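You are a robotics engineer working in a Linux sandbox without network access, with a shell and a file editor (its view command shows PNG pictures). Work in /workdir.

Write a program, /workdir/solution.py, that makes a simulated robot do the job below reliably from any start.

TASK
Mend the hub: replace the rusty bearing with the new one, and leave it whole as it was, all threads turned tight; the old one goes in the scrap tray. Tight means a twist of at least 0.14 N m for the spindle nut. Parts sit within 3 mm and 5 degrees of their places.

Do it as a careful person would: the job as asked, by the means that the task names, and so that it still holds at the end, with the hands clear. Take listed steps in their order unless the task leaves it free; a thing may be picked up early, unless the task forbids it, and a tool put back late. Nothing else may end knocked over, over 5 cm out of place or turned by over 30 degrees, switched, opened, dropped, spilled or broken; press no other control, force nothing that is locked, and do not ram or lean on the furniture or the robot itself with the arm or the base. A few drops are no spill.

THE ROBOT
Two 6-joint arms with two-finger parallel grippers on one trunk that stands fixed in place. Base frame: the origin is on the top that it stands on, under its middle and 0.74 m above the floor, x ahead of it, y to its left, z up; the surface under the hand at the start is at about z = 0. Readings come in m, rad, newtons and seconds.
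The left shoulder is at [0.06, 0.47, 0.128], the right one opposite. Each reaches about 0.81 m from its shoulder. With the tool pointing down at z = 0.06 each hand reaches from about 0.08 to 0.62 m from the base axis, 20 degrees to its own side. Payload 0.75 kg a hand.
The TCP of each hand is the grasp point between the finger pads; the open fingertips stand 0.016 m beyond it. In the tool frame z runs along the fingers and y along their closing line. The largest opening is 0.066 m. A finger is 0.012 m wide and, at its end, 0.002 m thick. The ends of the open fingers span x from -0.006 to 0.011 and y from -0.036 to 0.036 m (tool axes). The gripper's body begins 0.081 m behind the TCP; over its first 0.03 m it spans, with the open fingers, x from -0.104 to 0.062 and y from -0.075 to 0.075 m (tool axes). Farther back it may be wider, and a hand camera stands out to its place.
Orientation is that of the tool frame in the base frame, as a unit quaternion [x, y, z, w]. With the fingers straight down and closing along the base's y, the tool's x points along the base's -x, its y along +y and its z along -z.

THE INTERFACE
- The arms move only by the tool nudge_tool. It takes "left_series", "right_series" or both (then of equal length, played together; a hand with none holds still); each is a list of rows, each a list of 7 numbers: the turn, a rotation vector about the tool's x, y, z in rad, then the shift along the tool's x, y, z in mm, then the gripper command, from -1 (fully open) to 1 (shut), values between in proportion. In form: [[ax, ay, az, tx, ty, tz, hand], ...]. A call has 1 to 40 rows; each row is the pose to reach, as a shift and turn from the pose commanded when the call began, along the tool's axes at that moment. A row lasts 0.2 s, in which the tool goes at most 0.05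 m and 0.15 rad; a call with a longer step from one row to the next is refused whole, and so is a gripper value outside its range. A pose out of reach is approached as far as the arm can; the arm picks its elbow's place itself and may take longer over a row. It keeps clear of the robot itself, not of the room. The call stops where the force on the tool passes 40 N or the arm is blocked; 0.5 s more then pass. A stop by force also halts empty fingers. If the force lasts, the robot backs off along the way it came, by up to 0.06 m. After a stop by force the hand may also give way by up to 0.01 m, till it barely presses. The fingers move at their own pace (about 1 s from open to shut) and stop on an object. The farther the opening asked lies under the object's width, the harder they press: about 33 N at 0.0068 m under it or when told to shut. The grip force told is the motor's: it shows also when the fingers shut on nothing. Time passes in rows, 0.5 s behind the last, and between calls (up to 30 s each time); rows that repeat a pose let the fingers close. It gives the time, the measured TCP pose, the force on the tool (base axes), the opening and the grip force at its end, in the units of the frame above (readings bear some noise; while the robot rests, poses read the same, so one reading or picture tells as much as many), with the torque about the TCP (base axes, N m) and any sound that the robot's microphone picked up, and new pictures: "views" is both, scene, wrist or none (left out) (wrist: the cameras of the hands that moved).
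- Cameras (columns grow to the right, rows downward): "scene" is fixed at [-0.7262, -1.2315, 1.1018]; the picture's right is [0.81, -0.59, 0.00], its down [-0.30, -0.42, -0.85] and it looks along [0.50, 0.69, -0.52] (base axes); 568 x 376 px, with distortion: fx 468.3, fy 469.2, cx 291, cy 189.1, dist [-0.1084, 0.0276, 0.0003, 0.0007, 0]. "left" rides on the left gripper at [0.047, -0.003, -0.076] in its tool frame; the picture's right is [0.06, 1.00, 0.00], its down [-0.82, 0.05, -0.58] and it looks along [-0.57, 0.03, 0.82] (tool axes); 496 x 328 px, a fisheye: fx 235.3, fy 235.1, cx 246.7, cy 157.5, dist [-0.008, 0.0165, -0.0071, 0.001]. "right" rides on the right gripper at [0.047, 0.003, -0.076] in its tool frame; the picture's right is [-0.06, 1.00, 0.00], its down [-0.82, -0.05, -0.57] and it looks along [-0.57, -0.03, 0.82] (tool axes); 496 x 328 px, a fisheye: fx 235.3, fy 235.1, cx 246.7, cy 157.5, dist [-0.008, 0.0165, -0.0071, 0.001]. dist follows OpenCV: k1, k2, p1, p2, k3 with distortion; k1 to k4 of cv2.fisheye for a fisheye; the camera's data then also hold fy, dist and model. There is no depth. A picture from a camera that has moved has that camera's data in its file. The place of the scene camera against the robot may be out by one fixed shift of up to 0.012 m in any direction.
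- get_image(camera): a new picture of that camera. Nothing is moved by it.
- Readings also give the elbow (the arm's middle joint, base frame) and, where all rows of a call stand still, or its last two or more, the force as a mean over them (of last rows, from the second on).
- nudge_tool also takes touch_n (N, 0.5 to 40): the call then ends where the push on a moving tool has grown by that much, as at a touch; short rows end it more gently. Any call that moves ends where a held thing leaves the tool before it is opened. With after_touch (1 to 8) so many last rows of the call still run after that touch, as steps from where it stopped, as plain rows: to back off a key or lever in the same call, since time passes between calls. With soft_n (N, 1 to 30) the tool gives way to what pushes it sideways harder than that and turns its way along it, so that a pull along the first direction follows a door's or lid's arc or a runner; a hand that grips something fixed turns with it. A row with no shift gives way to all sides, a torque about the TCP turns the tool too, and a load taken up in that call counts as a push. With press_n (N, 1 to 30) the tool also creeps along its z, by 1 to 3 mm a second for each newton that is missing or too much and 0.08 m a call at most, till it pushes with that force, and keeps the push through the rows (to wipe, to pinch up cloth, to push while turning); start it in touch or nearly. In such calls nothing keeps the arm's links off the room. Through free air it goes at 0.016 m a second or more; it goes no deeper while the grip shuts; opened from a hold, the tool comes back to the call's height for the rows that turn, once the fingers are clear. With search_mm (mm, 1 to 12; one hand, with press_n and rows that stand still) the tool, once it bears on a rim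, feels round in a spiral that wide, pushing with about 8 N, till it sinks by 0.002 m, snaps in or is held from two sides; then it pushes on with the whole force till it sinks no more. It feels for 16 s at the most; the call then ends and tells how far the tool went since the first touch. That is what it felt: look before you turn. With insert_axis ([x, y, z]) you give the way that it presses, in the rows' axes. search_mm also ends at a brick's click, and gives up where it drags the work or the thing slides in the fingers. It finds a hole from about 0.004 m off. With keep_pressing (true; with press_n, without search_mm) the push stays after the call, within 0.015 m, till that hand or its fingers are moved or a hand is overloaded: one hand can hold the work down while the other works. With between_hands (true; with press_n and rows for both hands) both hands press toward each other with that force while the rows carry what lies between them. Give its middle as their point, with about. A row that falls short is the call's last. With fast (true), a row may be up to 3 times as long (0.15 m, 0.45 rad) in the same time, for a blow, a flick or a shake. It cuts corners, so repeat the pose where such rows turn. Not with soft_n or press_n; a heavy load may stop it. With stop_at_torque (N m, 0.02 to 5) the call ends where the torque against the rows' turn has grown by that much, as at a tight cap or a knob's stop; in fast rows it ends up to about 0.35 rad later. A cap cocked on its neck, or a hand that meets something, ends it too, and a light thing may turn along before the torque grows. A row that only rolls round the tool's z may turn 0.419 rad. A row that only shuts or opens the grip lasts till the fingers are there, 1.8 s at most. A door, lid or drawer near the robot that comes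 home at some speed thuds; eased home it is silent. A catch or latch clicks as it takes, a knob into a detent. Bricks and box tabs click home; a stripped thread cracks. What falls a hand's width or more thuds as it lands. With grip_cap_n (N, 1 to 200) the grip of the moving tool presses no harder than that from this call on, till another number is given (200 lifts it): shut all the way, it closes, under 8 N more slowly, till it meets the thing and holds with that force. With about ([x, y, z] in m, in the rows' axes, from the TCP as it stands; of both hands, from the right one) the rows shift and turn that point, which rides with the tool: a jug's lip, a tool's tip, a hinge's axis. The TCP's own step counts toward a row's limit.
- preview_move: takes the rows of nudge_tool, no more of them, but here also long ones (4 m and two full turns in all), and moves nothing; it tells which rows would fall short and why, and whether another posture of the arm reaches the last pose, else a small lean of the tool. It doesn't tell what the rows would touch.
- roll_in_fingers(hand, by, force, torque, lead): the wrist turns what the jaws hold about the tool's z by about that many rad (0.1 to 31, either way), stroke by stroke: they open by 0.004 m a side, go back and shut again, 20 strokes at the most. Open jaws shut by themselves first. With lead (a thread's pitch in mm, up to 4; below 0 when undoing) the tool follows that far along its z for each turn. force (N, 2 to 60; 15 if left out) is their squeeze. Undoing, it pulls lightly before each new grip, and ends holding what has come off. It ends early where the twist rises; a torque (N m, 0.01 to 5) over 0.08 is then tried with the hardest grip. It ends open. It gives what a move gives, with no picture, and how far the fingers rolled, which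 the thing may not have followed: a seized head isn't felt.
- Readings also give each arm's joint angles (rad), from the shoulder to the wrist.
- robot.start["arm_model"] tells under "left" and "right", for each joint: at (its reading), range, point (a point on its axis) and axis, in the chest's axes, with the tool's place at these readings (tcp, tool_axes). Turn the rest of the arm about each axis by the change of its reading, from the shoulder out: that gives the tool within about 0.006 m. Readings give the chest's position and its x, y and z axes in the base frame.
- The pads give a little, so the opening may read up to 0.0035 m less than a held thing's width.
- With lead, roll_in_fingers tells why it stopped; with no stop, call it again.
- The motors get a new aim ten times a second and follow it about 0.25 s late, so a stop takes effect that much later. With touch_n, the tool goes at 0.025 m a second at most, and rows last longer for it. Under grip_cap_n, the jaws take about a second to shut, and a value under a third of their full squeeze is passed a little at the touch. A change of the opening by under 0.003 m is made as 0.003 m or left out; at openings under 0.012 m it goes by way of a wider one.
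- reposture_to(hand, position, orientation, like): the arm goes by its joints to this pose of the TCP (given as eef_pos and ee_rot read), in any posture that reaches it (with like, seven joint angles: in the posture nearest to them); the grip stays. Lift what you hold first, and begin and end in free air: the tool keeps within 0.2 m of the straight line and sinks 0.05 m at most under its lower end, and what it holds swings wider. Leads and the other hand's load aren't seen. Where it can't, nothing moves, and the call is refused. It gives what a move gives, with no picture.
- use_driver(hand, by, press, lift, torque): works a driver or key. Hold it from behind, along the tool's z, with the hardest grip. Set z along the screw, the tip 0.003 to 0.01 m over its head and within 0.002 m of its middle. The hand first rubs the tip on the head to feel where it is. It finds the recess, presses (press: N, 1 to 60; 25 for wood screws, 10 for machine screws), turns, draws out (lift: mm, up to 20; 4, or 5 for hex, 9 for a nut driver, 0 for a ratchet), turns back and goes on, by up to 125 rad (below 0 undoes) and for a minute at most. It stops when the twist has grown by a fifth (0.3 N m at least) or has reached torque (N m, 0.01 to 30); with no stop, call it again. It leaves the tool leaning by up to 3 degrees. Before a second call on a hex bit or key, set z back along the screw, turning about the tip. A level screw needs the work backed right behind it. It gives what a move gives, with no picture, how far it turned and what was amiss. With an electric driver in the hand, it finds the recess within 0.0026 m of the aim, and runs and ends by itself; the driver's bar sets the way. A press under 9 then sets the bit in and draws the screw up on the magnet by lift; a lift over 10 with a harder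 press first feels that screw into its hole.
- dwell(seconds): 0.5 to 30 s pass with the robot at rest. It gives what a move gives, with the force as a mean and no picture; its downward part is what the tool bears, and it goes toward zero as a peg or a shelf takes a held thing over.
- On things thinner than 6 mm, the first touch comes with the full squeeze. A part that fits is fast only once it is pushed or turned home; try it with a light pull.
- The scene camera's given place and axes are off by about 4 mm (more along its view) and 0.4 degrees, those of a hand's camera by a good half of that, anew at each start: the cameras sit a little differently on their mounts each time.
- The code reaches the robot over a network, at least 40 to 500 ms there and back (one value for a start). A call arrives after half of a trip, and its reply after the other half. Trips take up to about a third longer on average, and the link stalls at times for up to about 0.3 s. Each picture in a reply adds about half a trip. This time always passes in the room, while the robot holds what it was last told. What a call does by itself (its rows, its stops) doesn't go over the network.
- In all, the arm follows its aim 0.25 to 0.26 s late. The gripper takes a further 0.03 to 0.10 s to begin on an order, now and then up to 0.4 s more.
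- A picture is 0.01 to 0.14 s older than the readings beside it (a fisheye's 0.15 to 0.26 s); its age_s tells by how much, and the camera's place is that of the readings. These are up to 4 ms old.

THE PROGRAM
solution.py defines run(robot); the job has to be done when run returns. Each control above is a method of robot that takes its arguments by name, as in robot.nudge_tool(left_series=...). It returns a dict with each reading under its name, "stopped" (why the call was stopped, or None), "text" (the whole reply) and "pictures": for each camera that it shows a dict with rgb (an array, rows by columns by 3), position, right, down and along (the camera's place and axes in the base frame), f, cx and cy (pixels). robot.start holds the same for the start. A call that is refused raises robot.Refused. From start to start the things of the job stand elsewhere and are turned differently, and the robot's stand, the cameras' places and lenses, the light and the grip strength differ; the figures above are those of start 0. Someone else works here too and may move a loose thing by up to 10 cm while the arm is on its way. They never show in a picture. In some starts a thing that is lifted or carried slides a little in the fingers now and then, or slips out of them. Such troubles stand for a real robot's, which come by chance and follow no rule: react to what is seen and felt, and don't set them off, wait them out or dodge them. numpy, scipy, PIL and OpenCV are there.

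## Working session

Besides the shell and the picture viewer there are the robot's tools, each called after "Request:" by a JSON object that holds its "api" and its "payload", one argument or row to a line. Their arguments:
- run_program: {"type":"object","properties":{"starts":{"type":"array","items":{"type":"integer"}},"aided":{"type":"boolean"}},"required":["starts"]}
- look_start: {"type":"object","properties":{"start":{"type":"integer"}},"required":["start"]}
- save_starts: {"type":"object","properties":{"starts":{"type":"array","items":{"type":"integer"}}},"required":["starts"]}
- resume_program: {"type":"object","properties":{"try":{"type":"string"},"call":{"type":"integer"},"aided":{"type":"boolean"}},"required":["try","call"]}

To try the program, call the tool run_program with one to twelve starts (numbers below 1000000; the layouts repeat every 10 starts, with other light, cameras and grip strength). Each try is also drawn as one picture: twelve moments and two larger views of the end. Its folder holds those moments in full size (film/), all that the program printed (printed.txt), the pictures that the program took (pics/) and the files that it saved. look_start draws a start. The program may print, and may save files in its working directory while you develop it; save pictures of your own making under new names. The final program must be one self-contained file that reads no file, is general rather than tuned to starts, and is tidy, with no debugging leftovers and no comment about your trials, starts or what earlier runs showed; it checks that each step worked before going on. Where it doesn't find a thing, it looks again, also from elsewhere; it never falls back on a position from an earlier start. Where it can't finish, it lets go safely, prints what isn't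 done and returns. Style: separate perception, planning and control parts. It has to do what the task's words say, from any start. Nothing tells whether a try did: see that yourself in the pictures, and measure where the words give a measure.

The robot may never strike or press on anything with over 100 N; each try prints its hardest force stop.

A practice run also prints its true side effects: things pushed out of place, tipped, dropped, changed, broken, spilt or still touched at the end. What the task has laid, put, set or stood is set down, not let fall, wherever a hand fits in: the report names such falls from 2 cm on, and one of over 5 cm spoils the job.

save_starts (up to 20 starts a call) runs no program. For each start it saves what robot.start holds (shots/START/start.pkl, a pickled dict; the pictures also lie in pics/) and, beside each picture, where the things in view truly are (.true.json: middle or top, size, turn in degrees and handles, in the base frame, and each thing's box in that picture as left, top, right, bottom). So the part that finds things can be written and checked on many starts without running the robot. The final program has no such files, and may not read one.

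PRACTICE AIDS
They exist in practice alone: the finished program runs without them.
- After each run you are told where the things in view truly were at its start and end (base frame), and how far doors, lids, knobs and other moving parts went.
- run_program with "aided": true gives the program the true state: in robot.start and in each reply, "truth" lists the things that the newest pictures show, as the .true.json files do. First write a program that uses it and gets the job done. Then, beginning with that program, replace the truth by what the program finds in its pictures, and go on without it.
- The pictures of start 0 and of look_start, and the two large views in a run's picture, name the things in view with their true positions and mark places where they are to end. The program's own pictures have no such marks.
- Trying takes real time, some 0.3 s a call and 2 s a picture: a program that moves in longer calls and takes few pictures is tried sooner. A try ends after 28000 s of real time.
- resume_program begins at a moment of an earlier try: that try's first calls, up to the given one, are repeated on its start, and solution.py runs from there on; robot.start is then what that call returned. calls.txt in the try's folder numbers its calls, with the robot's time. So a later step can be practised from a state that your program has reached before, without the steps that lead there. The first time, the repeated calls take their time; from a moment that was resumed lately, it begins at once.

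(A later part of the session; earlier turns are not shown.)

```bash
cd /workdir && wc src/* && cat src/00_head.py src/10_view.py
```

```text
  101   320  2699 src/00_head.py
  213  1339 10868 src/10_view.py
   35   187  1456 src/11_hand.py
   76   371  3278 src/12_parts.py
  113   768  5979 src/13_find.py
  138   808  6628 src/20_plan.py
  265  1221 11637 src/30_arm.py
  570  2296 23927 src/40_job.py
 1511  7310 66472 total
"""Replace the rusty inner bearing of a trailer hub with two arms.

The file has four parts: geometry, perception, planning and control; the job
at the end strings them together. Lengths are in metres, angles in radians.
"""
from dataclasses import dataclass, field, replace

import cv2
import numpy as np
from scipy.spatial.transform import Rotation

UP = np.array([0.0, 0.0, 1.0])


# ---------------------------------------------------------------- geometry

def turn(vector):
    """The matrix of a rotation vector."""
    return cv2.Rodrigues(np.array(vector, float))[0]


def turn_vector(matrix):
    """The rotation vector of a matrix."""
    return Rotation.from_matrix(matrix).as_rotvec()


def turn_between(a, b):
    """The shortest rotation that takes unit vector a to unit vector b."""
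    axis = np.cross(a, b)
    return turn(axis * np.arctan2(norm(axis), a @ b) / max(norm(axis), 1e-12))


def norm(vector):
    return float(np.linalg.norm(vector))


def unit(vector):
    return vector / norm(vector)


def wrap(angle, period=2 * np.pi):
    return (angle + period / 2) % period - period / 2


def heading(angle):
    return np.array([np.cos(angle), np.sin(angle), 0.0])


def bearing_of(vector):
    return float(np.arctan2(vector[1], vector[0]))


def apart(a, b):
    """The distance of two places, seen from above."""
    return norm((a - b)[:2])


def at_height(point, z):
    return np.array([point[0], point[1], z])


def hand_axes(yaw, lean=0.0):
    """Fingers down with the camera behind the heading yaw, leaning camera-up by lean."""
    return turn(yaw * UP) @ turn([0.0, np.pi + lean, 0.0])


def hand_yaw(axes):
    return bearing_of(axes[:, 1]) - np.pi / 2


@dataclass
class Pose:
    """Where a thing is: the middle of its foot, its axes, and how well it was seen."""
    place: np.ndarray
    axes: np.ndarray = field(default_factory=lambda: np.eye(3))
    score: float = 0.0

    def apply(self, points):
        return np.asarray(points) @ self.axes.T + self.place

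    def along(self, height):
        return self.place + height * self.axes[:, 2]

    def shifted(self, shift):
        return replace(self, place=self.place + shift)

    def carry(self, local):
        """The pose of a thing that is given in this frame."""
        return Pose(self.apply(local.place), self.axes @ local.axes, local.score)

    def local(self, other):
        """The pose of a thing in this frame."""
        return Pose((other.place - self.place) @ self.axes, self.axes.T @ other.axes, other.score)

    @property
    def yaw(self):
        return bearing_of(self.axes[:, 0])

    @property
    def tilt(self):
        return float(np.arccos(np.clip(self.axes[2, 2], -1, 1)))


# -------------------------------------------------------------- perception

def sample(image, pixels):
    """Bilinear values of an image at an array of (column, row) places."""
    flat = np.asarray(pixels, np.float32).reshape(-1, 2)
    rows = np.resize(flat, (-(-len(flat) // 1024), 1024, 2))
    values = cv2.remap(image, rows, None, cv2.INTER_LINEAR)
    values = values.reshape(rows.shape[0] * 1024, -1)[:len(flat)]
    return values.reshape(np.shape(pixels)[:-1] + image.shape[2:])


def camera_of(picture):
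    axes = np.array([picture["right"], picture["down"], picture["along"]], float).T
    return Pose(np.array(picture["position"], float), Rotation.from_matrix(axes).as_matrix())


class View:
    """One picture with its camera, its edges and its colours."""

    def __init__(self, picture, camera=None):
        self.camera = camera or camera_of(picture)
        self.focal = np.array([picture["f"], picture.get("fy", picture["f"])])
        self.middle = np.array([picture["cx"], picture["cy"]])
        self.lens = np.array(picture["dist"], float)
        self.fisheye = picture["model"] == "fisheye"
        rgb = cv2.GaussianBlur(np.asarray(picture["rgb"], np.float32), (0, 0), 0.8)
        self.bright = rgb.mean(axis=2)
        logs = np.log(cv2.GaussianBlur(rgb, (0, 0), 0.8) + 6)
        self.chroma = logs[..., :2] - logs[..., 1:]
        lit = (rgb.max(axis=2) > 6).astype(np.uint8)
        self.usable = cv2.erode(lit, np.ones((5, 5))).astype(np.float32)
        self.usable[[0, 1, -2, -1]] = self.usable[:, [0, 1, -2, -1]] = 0
        self._find_edges(rgb)

    def _find_edges(self, rgb):
        dx, dy = (cv2.Scharr(rgb, -1, *order) / 32 for order in ((1, 0), (0, 1)))
        xx, xy, yy = ((a * b).mean(axis=2) for a, b in ((dx, dx), (dx, dy), (dy, dy)))
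        self.tensor = np.dstack([xx + yy, xx - yy, 2 * xy])
        grain = np.percentile(np.sqrt(xx + yy)[self.usable > 0], 30)
        self.faint = 1.5 * grain + 0.012 * cv2.GaussianBlur(self.bright, (0, 0), 3) + 0.3
        self.edges = self.tensor[..., 1:] / (xx + yy + self.faint ** 2)[..., None]

    def _distort(self, radius):
        k = self.lens if self.fisheye else [*self.lens[:2], 0, 0]
        square = radius * radius
        return 1 + square * (k[0] + square * (k[1] + square * (k[2] + square * k[3])))

    def project(self, points):
        local = (points - self.camera.place) @ self.camera.axes
        side = np.hypot(local[..., 0], local[..., 1]) + 1e-12
        angle = np.minimum(np.arctan2(side, local[..., 2]), 1.45)
        radius = angle if self.fisheye else np.tan(angle)
        scale = radius * self._distort(radius) / side
        return local[..., :2] * scale[..., None] * self.focal + self.middle

    def rays(self, pixels):
        offset = (np.asarray(pixels, float) - self.middle) / self.focal
        seen = np.linalg.norm(offset, axis=-1, keepdims=True) + 1e-12
        radius = seen
        for _ in range(8):
            radius = seen / self._distort(radius)
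        angle = radius if self.fisheye else np.arctan(radius)
        local = np.concatenate([offset / seen * np.sin(angle), np.cos(angle)], axis=-1)
        return local @ self.camera.axes.T

    def on_level(self, pixels, z):
        rays = self.rays(pixels)
        reach = (z - self.camera.place[2]) / np.minimum(rays[..., 2:], -1e-3)
        return self.camera.place + rays * reach

    def hide(self, outline):
        """Leave out the part of the picture that a closed outline in space covers."""
        steps = np.linspace(0, 1, 8, endpoint=False)[:, None, None]
        dense = outline + steps * (np.roll(outline, -1, axis=0) - outline)
        pixels = np.round(self.project(dense.transpose(1, 0, 2).reshape(-1, 3))).astype(np.int32)
        cv2.fillPoly(self.usable, [pixels], 0)
        cv2.polylines(self.usable, [pixels], True, 0, 4)


@dataclass
class Shape:
    """The edges of a thing as points with tangents, and the tubes that hide them."""
    points: np.ndarray
    tangents: np.ndarray
    tubes: tuple = ()
    period: float = 0.0

    @staticmethod
    def of(*outlines, tubes=(), period=0.0):
        return Shape(*(np.vstack(part) for part in zip(*outlines)), tuple(tubes), period)

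    def visible(self, eye):
        """Which edge points an eye sees; tubes are (inner, outer, foot, top) round z."""
        seen = np.ones(len(self.points), bool)
        start, rise = self.points[:, :2], np.maximum(eye[2] - self.points[:, 2], 1e-4)
        slope = (eye[:2] - start) / rise[:, None]
        nearest = -(start * slope).sum(axis=1) / ((slope * slope).sum(axis=1) + 1e-12)
        for inner, outer, foot, top in self.tubes:
            low, high = np.maximum(foot - self.points[:, 2], 0), top - self.points[:, 2]
            low, high = low + 0.0005, high - 0.0002
            radii = [np.linalg.norm(start + slope * t[:, None], axis=1)
                     for t in (np.clip(nearest, low, high), low, high)]
            seen &= ~((high > low) & (radii[0] < outer) & (np.maximum(*radii[1:]) > inner))
        return seen


def circle(radius, z, middle=(0.0, 0.0), count=None):
    count = count or int(np.clip(2400 * radius, 14, 110))
    angle = np.linspace(0, 2 * np.pi, count, endpoint=False)
    x, y = np.cos(angle), np.sin(angle)
    return (np.column_stack([middle[0] + radius * x, middle[1] + radius * y, np.full(count, z)]),
            np.column_stack([-y, x, np.zeros(count)]))


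def line(start, end, count):
    start, end = np.array(start, float), np.array(end, float)
    steps = (np.arange(count)[:, None] + 0.5) / count
    return start + steps * (end - start), np.tile((end - start) / norm(end - start), (count, 1))


def polygon(sides, radius, z, count, phase=0.0):
    corners = [radius * heading(phase + 2 * np.pi * k / sides) + z * UP for k in range(sides + 1)]
    return [line(a, b, count) for a, b in zip(corners, corners[1:])]


def outline_in(view, shape, pose):
    """The visible edge points of a shape: in space, in the picture, and their normals there."""
    seen = shape.visible((view.camera.place - pose.place) @ pose.axes)
    points = pose.apply(shape.points[seen])
    pixels = view.project(points)
    along = view.project(points + 1e-4 * shape.tangents[seen] @ pose.axes.T) - pixels
    along /= np.linalg.norm(along, axis=1, keepdims=True) + 1e-12
    return points, pixels, np.column_stack([-along[:, 1], along[:, 0]])


def doubled(normals):
    return np.column_stack([normals[:, 0] ** 2 - normals[:, 1] ** 2, 2 * normals[:, 0] * normals[:, 1]])


def match_shifts(view, shape, pose, shifts):
    """How well the shape lies on the picture's edges after each of the shifts."""
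    points, _, normals = outline_in(view, shape, pose)
    pixels = view.project(points + shifts[:, None])
    usable = sample(view.usable, pixels)
    agreement = (sample(view.edges, pixels) * doubled(normals)).sum(axis=2)
    return (agreement * usable).sum(axis=1) / (0.7 * usable.sum(axis=1) + 0.3 * len(points) + 1e-9)


def nearest_edges(view, pixels, normals, reach):
    """For each point, the offset of the best edge along its normal, and that edge's weight."""
    offsets = np.arange(-reach - 0.5, reach + 0.75, 0.5)
    tensor = sample(view.tensor, pixels[:, None] + offsets[:, None] * normals[:, None])
    agreement = (tensor[..., 1:] * doubled(normals)[:, None]).sum(axis=2)
    strength = np.sqrt(np.maximum(agreement, 0))
    before, here, after = strength[:, :-2], strength[:, 1:-1], strength[:, 2:]
    clear = (here ** 2 / (tensor[:, 1:-1, 0] + sample(view.faint, pixels)[:, None] ** 2 + 1e-9))
    merit = clear * (here >= before) * (here > after)
    best = np.argmax(merit * here ** 0.3 * np.exp(-0.7 * (offsets[1:-1] / reach) ** 2), axis=1)
    pick = np.arange(len(pixels)), best
    bend = np.minimum(before[pick] - 2 * here[pick] + after[pick], -1e-6)
    offset = offsets[1:-1][best] + np.clip(0.25 * (before[pick] - after[pick]) / bend, -0.3, 0.3)
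    return offset, merit[pick] * (sample(view.usable, pixels) > 0.99)


def refine(view, shape, pose, spread, prior=None):
    """Pull a pose onto the nearest edges; spread is the doubt in its shift and turn."""
    prior = prior or pose
    stiffness = 1 / np.maximum(spread, 1e-7) ** 2
    for reach in (3.0, 2.5, 2.0, 1.5, 1.5, 1.5):
        points, pixels, normals = outline_in(view, shape, pose)
        offset, weight = nearest_edges(view, pixels, normals, reach)
        slopes = np.column_stack([((view.project(points + 1e-5 * axis) - pixels) * normals).sum(axis=1)
                                  for axis in np.eye(3)]) / 1e-5
        jacobian = np.hstack([slopes, np.cross(points - pose.place, slopes)])
        drift = np.r_[pose.place - prior.place, turn_vector(pose.axes @ prior.axes.T)]
        step = np.zeros(6)
        for _ in range(3):
            trust = 0.5 * weight / (1 + ((offset - jacobian @ step) / (0.35 * reach)) ** 2) ** 2
            step = np.linalg.solve((jacobian.T * trust) @ jacobian + np.diag(stiffness),
                                   jacobian.T @ (trust * offset) - stiffness * drift)
        pose = Pose(pose.place + step[:3], turn(step[3:]) @ pose.axes)
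    _, pixels, normals = outline_in(view, shape, pose)
    offset, weight = nearest_edges(view, pixels, normals, 2.0)
    usable = sample(view.usable, pixels) > 0.99
    support = (weight * np.exp(-0.5 * (offset / 0.8) ** 2)).sum()
    return replace(pose, score=float(support / (0.8 * usable.sum() + 0.2 * len(usable) + 1e-9)))


def search(view, shape, guess, radius, depth, count=4):
    """The best rough poses within radius of a guess and within depth of its height."""
    sight = guess.apply(shape.points.mean(axis=0)) - view.camera.place
    pitch = max(1.6 * norm(sight) / view.focal[0], radius / 32)
    across = np.arange(-np.ceil(radius / pitch), np.ceil(radius / pitch) + 1) * pitch
    grid = np.stack(np.meshgrid(across, across, [0.0]), axis=-1).reshape(len(across), -1, 3)
    size = np.linalg.norm(shape.points[:, :2], axis=1).max()
    rise = min(pitch * abs(sight[2]) / size, 0.006)
    found = []
    for z in np.arange(-np.floor(depth / rise), np.floor(depth / rise) + 1) * rise:
        shifts = grid + sight * z / sight[2]
        scores = match_shifts(view, shape, guess, shifts.reshape(-1, 3)).reshape(grid.shape[:2])
        peaks = scores >= cv2.dilate(scores, np.ones((5, 5)))
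        found += zip(scores[peaks], shifts[peaks])
    found.sort(key=lambda entry: -entry[0])
    return [Pose(guess.place + shift, guess.axes, score) for score, shift in found[:count]]


def best_spin(view, shape, pose):
    """The pose turned about its own axis so that studs, flats or corners match best."""
    poses = [replace(pose, axes=pose.axes @ turn(angle * UP))
             for angle in np.arange(-shape.period / 2, shape.period / 2, 0.025)]
    return max(poses, key=lambda spun: match_shifts(view, shape, spun, np.zeros((1, 3)))[0])
```

```bash
cd /workdir && cat src/11_hand.py src/12_parts.py src/13_find.py
```

```text
FULL_OPENING = 0.066
WRIST_BEHIND = 0.2
FINGER_REACH = 0.016
FINGER_MIDDLE = 0.0025


def fingertip_shape(opening):
    """The outline of both fingertips in the tool frame."""
    lines = []
    for side in (-1, 1):
        y = side * opening / 2
        lines += [line([0.0076, y, 0.016], [-0.0015, y, 0.016], 8),
                  line([-0.0015, y, 0.014], [-0.0107, y + side * 0.0027, -0.009], 12),
                  line([0.0089, y + side * 0.001, 0.016], [0.0133, y + side * 0.0142, -0.009], 16)]
    return Shape.of(*lines)


def finger_outlines(opening):
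    """Closed outlines in the tool frame that cover the fingers in a hand's picture."""
    outline = np.array([[0.008, 0.0, 0.016], [0.017, 0.025, -0.029], [0.024, 0.06, -0.035],
                        [0.0, 0.12, -0.07], [-0.06, 0.008, -0.085], [-0.0107, 0.0027, -0.009],
                        [-0.0015, 0.0, 0.016]]) + [0.0, opening / 2, 0.0]
    return outline, outline * [1, -1, 1]


def calibrate_mount(picture, mount, opening):
    """The camera's true place on the hand, from where it sees the fingertips."""
    view, shape = View(picture, mount), fingertip_shape(opening)
    origin, spread = Pose(np.zeros(3)), np.r_[[0.003] * 3, [0.0] * 3]
    fits = [refine(view, shape, rough, spread, origin)
            for rough in search(view, shape, origin, 0.008, 0.007)]
    best = max(fits, key=lambda fit: fit.score)
    return Pose(mount.place - best.place, mount.axes, best.score)


@dataclass(frozen=True, eq=False)
class Part:
    """A part of the hub: its look, its size, its seat and how the jaws take it."""
    name: str
    shape: Shape
    radius: float
    height: float
    seat: float
    width: float = 0.0
    grip: float = 0.0


SPINDLE_TOP = 0.124
SPINDLE_TUBES = ((0.0, 0.008, 0.0, 0.120),)
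PLATE_HALF = 0.0692
ROUND_FIXTURE = 0.125
STUD_CIRCLE = 0.051


def plate_outlines():
    bolts = [circle(0.0057, 0.0129, (0.0572 * x, 0.0572 * y)) for x in (-1, 1) for y in (-1, 1)]
    return polygon(4, PLATE_HALF * np.sqrt(2), 0.0067, 30, np.pi / 4) + bolts


def stud_outlines():
    return [circle(0.0051, 0.0583, STUD_CIRCLE * heading(k * np.pi / 2)[:2]) for k in range(4)]


def ring(outer, bore, height):
    return circle(outer, height, count=46), circle(bore, height, count=30)


def with_tubes(shape, tubes, seat=0.0):
    """A shape at its seat among other things, whose tubes hide some of it."""
    lowered = tuple((inner, outer, foot - seat, top - seat) for inner, outer, foot, top in tubes)
    return replace(shape, tubes=shape.tubes + lowered)


BEARING_SHAPE = Shape.of(*ring(0.0188, 0.014, 0.016), circle(0.0229, 0.001),
                         tubes=[(0.014, 0.0185, 0.0, 0.016)])
HUB_TUBES = [(0.0226, 0.026, 0.032, 0.072)]
HUB_RINGS = circle(0.063, 0.032), circle(0.030, 0.032), *ring(0.0265, 0.0226, 0.072)

CAP = Part("cap", Shape.of(circle(0.0255, 0.008), circle(0.0223, 0.0103), circle(0.0178, 0.035),
                           tubes=[(0.0, 0.0215, 0.0, 0.028), (0.0, 0.016, 0.0, 0.0349)]),
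           0.0255, 0.035, 0.107, 0.0435, 0.011)
NUT = Part("nut", Shape.of(*polygon(6, 0.0162, 0.0165, 7), *polygon(6, 0.0156, 0.0, 5),
                           circle(0.0096, 0.016, count=28),
                           tubes=[(0.0096, 0.0138, 0.0, 0.0165)], period=np.pi / 3),
           0.0162, 0.016, 0.110, 0.0276, 0.0055)
WASHER = Part("washer", Shape.of(*ring(0.0165, 0.0092, 0.003)), 0.0165, 0.003, 0.106, 0.0305)
OUTER = Part("outer bearing", Shape.of(*ring(0.0191, 0.0105, 0.016)), 0.0191, 0.016, 0.090, 0.0365, 0.007)
HUB = Part("hub", Shape.of(*HUB_RINGS, *stud_outlines(), tubes=HUB_TUBES, period=np.pi / 2),
           0.063, 0.072, 0.040, 0.011, 0.046)
SPACER = Part("spacer", Shape.of(*ring(0.0125, 0.0099, 0.029), circle(0.0124, 0.0, count=36),
                                 tubes=[(0.0099, 0.0122, 0.0, 0.029)]),
              0.0125, 0.029, 0.061, 0.0234, 0.012)
RUSTY = Part("rusty bearing", BEARING_SHAPE, 0.0229, 0.016, 0.045, 0.0434, 0.0045)
FRESH = Part("new bearing", BEARING_SHAPE, 0.0229, 0.016, 0.045, 0.0434, 0.0045)

FIXTURE_TUBES = [(0.0, 0.022, 0.0, 0.045), *SPINDLE_TUBES]
SPINDLE_TIP = Shape.of(circle(0.008, SPINDLE_TOP, count=24))
BARE_PLATE = Shape.of(*plate_outlines(), tubes=FIXTURE_TUBES, period=np.pi / 2)
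FIXTURE = Shape.of(*plate_outlines(), (SPINDLE_TIP.points, SPINDLE_TIP.tangents),
                   tubes=FIXTURE_TUBES, period=np.pi / 2)
PLATE_UNDER_HUB = with_tubes(BARE_PLATE, [(0.0, 0.064, 0.062, 0.072), (0.0, 0.027, 0.0, 0.14)])

TRAY_SIZE = np.array([0.14, 0.11])
TRAY_HEIGHT = 0.028
TRAY_FLOOR = 0.004

CELL = 0.005
GRID = np.stack(np.meshgrid(np.arange(-0.25, 0.55, CELL), np.arange(-0.5, 0.5, CELL), [0.0],
                            indexing="ij"), axis=-1)[:, :, 0]


def fit(view, shape, guess, radius, depth, lean=0.01):
    """The best pose of a shape within radius of a guess and within depth of its height."""
    spread = np.r_[[2 * radius] * 2, max(depth, 0.0005) / 2, lean, lean, 0.2 if shape.period else 0.0]
    turns = [turn(spin * UP) for spin in np.arange(0, shape.period or 0.1, 0.13)]
    if lean > 0.045:
        turns += [turn(lean * heading(k * np.pi / 3)) @ spun for k in range(6) for spun in turns]
    rough = [pose for spun in turns
             for pose in search(view, shape, replace(guess, axes=guess.axes @ spun), radius, depth, 2)]
    fits = []
    for pose in sorted(rough, key=lambda pose: -pose.score)[:4]:
        prior = Pose(guess.place, turn_between(pose.axes[:, 2], guess.axes[:, 2]) @ pose.axes)
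        fits.append(refine(view, shape, pose, spread, prior))
    return max(fits, key=lambda pose: pose.score)


def fit_hub(view, guess, radius, depth, lean=0.03, capped=False):
    """The hub by its rims, or with its cap on by flange and cap; then by its studs as well."""
    rims, tubes = HUB_RINGS, HUB_TUBES
    if capped:
        lift = CAP.seat - HUB.seat
        rims = *HUB_RINGS[:2], (CAP.shape.points + lift * UP, CAP.shape.tangents)
        tubes = [(0.0, 0.026, 0.032, 0.072), (0.0, 0.0215, 0.0, 0.028 + lift)]
    whole = Shape.of(*rims, *stud_outlines(), tubes=tubes, period=np.pi / 2)
    pose = fit(view, Shape.of(*rims, tubes=tubes), guess, radius, depth, lean)
    spread = np.r_[[0.004] * 3, lean, lean, 0.1]
    return refine(view, whole, refine(view, whole, best_spin(view, whole, pose), spread), spread)


def fit_fixture(view, guess, radius, depth, lean=0.03):
    """The bare fixture: its plate first, then the spindle's tip, which shows how it leans."""
    plate = fit(view, BARE_PLATE, guess, radius, depth, min(lean, 0.04))
    tip = fit(view, SPINDLE_TIP, plate, 0.003 + 0.2 * lean, 0.0)
    leaning = turn_between(plate.axes[:, 2], unit(tip.along(SPINDLE_TOP) - plate.place))
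    spread = np.r_[[0.004] * 3, 0.03, 0.03, 0.1]
    return refine(view, FIXTURE, replace(plate, axes=leaning @ plate.axes), spread)


def blobs(mask, least):
    """The cells of each patch of a mask that has some size, the largest first."""
    count, labels, stats, _ = cv2.connectedComponentsWithStats(mask.astype(np.uint8))
    order = sorted(range(1, count), key=lambda k: -stats[k, cv2.CC_STAT_AREA])
    return [np.argwhere(labels == k) for k in order if stats[k, cv2.CC_STAT_AREA] >= least]


def find_capped_hub(view):
    """The hub under the red patch that looks most like it."""
    red = (view.chroma[..., 0] > 0.55) & (view.chroma[..., 1] < 0.4 * view.chroma[..., 0]) & (view.usable > 0)
    best = Pose(np.zeros(3))
    for cells in blobs(red, 150)[:3]:
        guess = Pose(at_height(view.on_level(cells.mean(axis=0)[::-1], CAP.seat + 0.025), HUB.seat))
        best = max(best, fit_hub(view, guess, 0.02, 0.015, 0.04, capped=True), key=lambda pose: pose.score)
    return best


def tint(view):
    """Each pixel's colour against that of the wooden bench top in this picture."""
    woody = (np.abs(view.chroma - [0.24, 0.33]) < [0.14, 0.16]).all(axis=2) & (view.usable > 0)
    return view.chroma - (np.median(view.chroma[woody], axis=0) if woody.sum() > 500 else [0.24, 0.33])


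def find_loose(view, part, allowed):
    """Where a part may stand on the bench top, the likeliest place first."""
    shade = cv2.medianBlur(np.clip(view.bright, 0, 255).astype(np.uint8), 51)
    oddness = np.maximum(np.linalg.norm(tint(view), axis=2) / 0.2,
                         np.abs(np.log((view.bright + 5) / (shade + 5.0))) / 0.5)
    oddness = (np.minimum(oddness, 1) * view.usable).astype(np.float32)
    above = sample(oddness, view.project(GRID + part.height / 2 * UP))
    size = part.radius / CELL
    patch = cv2.GaussianBlur(above, (0, 0), 0.6 * size) - cv2.GaussianBlur(above, (0, 0), 1.8 * size)
    peaks = np.argwhere((patch >= cv2.dilate(patch, np.ones((7, 7)))) & (patch > 0.08) & allowed)
    peaks = sorted(peaks, key=lambda cell: -patch[tuple(cell)])[:8]
    fits = [fit(view, part.shape, Pose(GRID[tuple(cell)]), 0.012, 0.012) for cell in peaks]
    return sorted(fits, key=lambda pose: -pose.score)


def find_tray(views):
    """The yellow tray's pose, with the share of its area that was seen as its score."""
    seen = yellow = np.zeros(GRID.shape[:2])
    for view in views:
        pixels = view.project(GRID + TRAY_HEIGHT * 0.8 * UP)
        usable, colour = sample(view.usable, pixels) > 0.99, sample(tint(view), pixels)
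        seen, yellow = seen + usable, yellow + usable * (colour[..., 1] > 0.35) * (np.abs(colour[..., 0]) < 0.2)
    patches = blobs(closed(yellow > 0.45 * seen + 0.01, 0.01), 0.15 * TRAY_SIZE.prod() / CELL ** 2)
    if not patches:
        return Pose(np.zeros(3))
    middle, size, angle = cv2.minAreaRect(GRID[tuple(patches[0].T)][:, :2].astype(np.float32))
    yaw = np.radians(angle) + (size[0] < size[1]) * np.pi / 2
    return Pose(np.r_[middle, 0.0], turn(yaw * UP), float(np.prod(size) / TRAY_SIZE.prod()))


def free_wood(views, axis):
    """The cells that most views show as bare wood; round the hub, which hides them, one is enough."""
    seen = wood = np.zeros(GRID.shape[:2])
    for view in views:
        pixels = view.project(GRID)
        usable, colour = sample(view.usable, pixels) > 0.99, sample(tint(view), pixels)
        seen, wood = seen + usable, wood + usable * (np.abs(colour) < [0.12, 0.16]).all(axis=2)
    free = ~closed(wood <= 0.6 * seen * ~cells_round(axis, ROUND_FIXTURE), 0.01)
    for cells in blobs(~free, 1):
        free[tuple(cells.T)] = len(cells) * CELL ** 2 < 0.003
    return free


def closed(mask, radius):
    size = 2 * round(radius / CELL) + 1
    disc = cv2.getStructuringElement(cv2.MORPH_ELLIPSE, (size, size))
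    return cv2.morphologyEx(mask.astype(np.uint8), cv2.MORPH_CLOSE, disc) > 0


def cells_round(place, radius):
    return np.linalg.norm((GRID - place)[..., :2], axis=2) < radius
```

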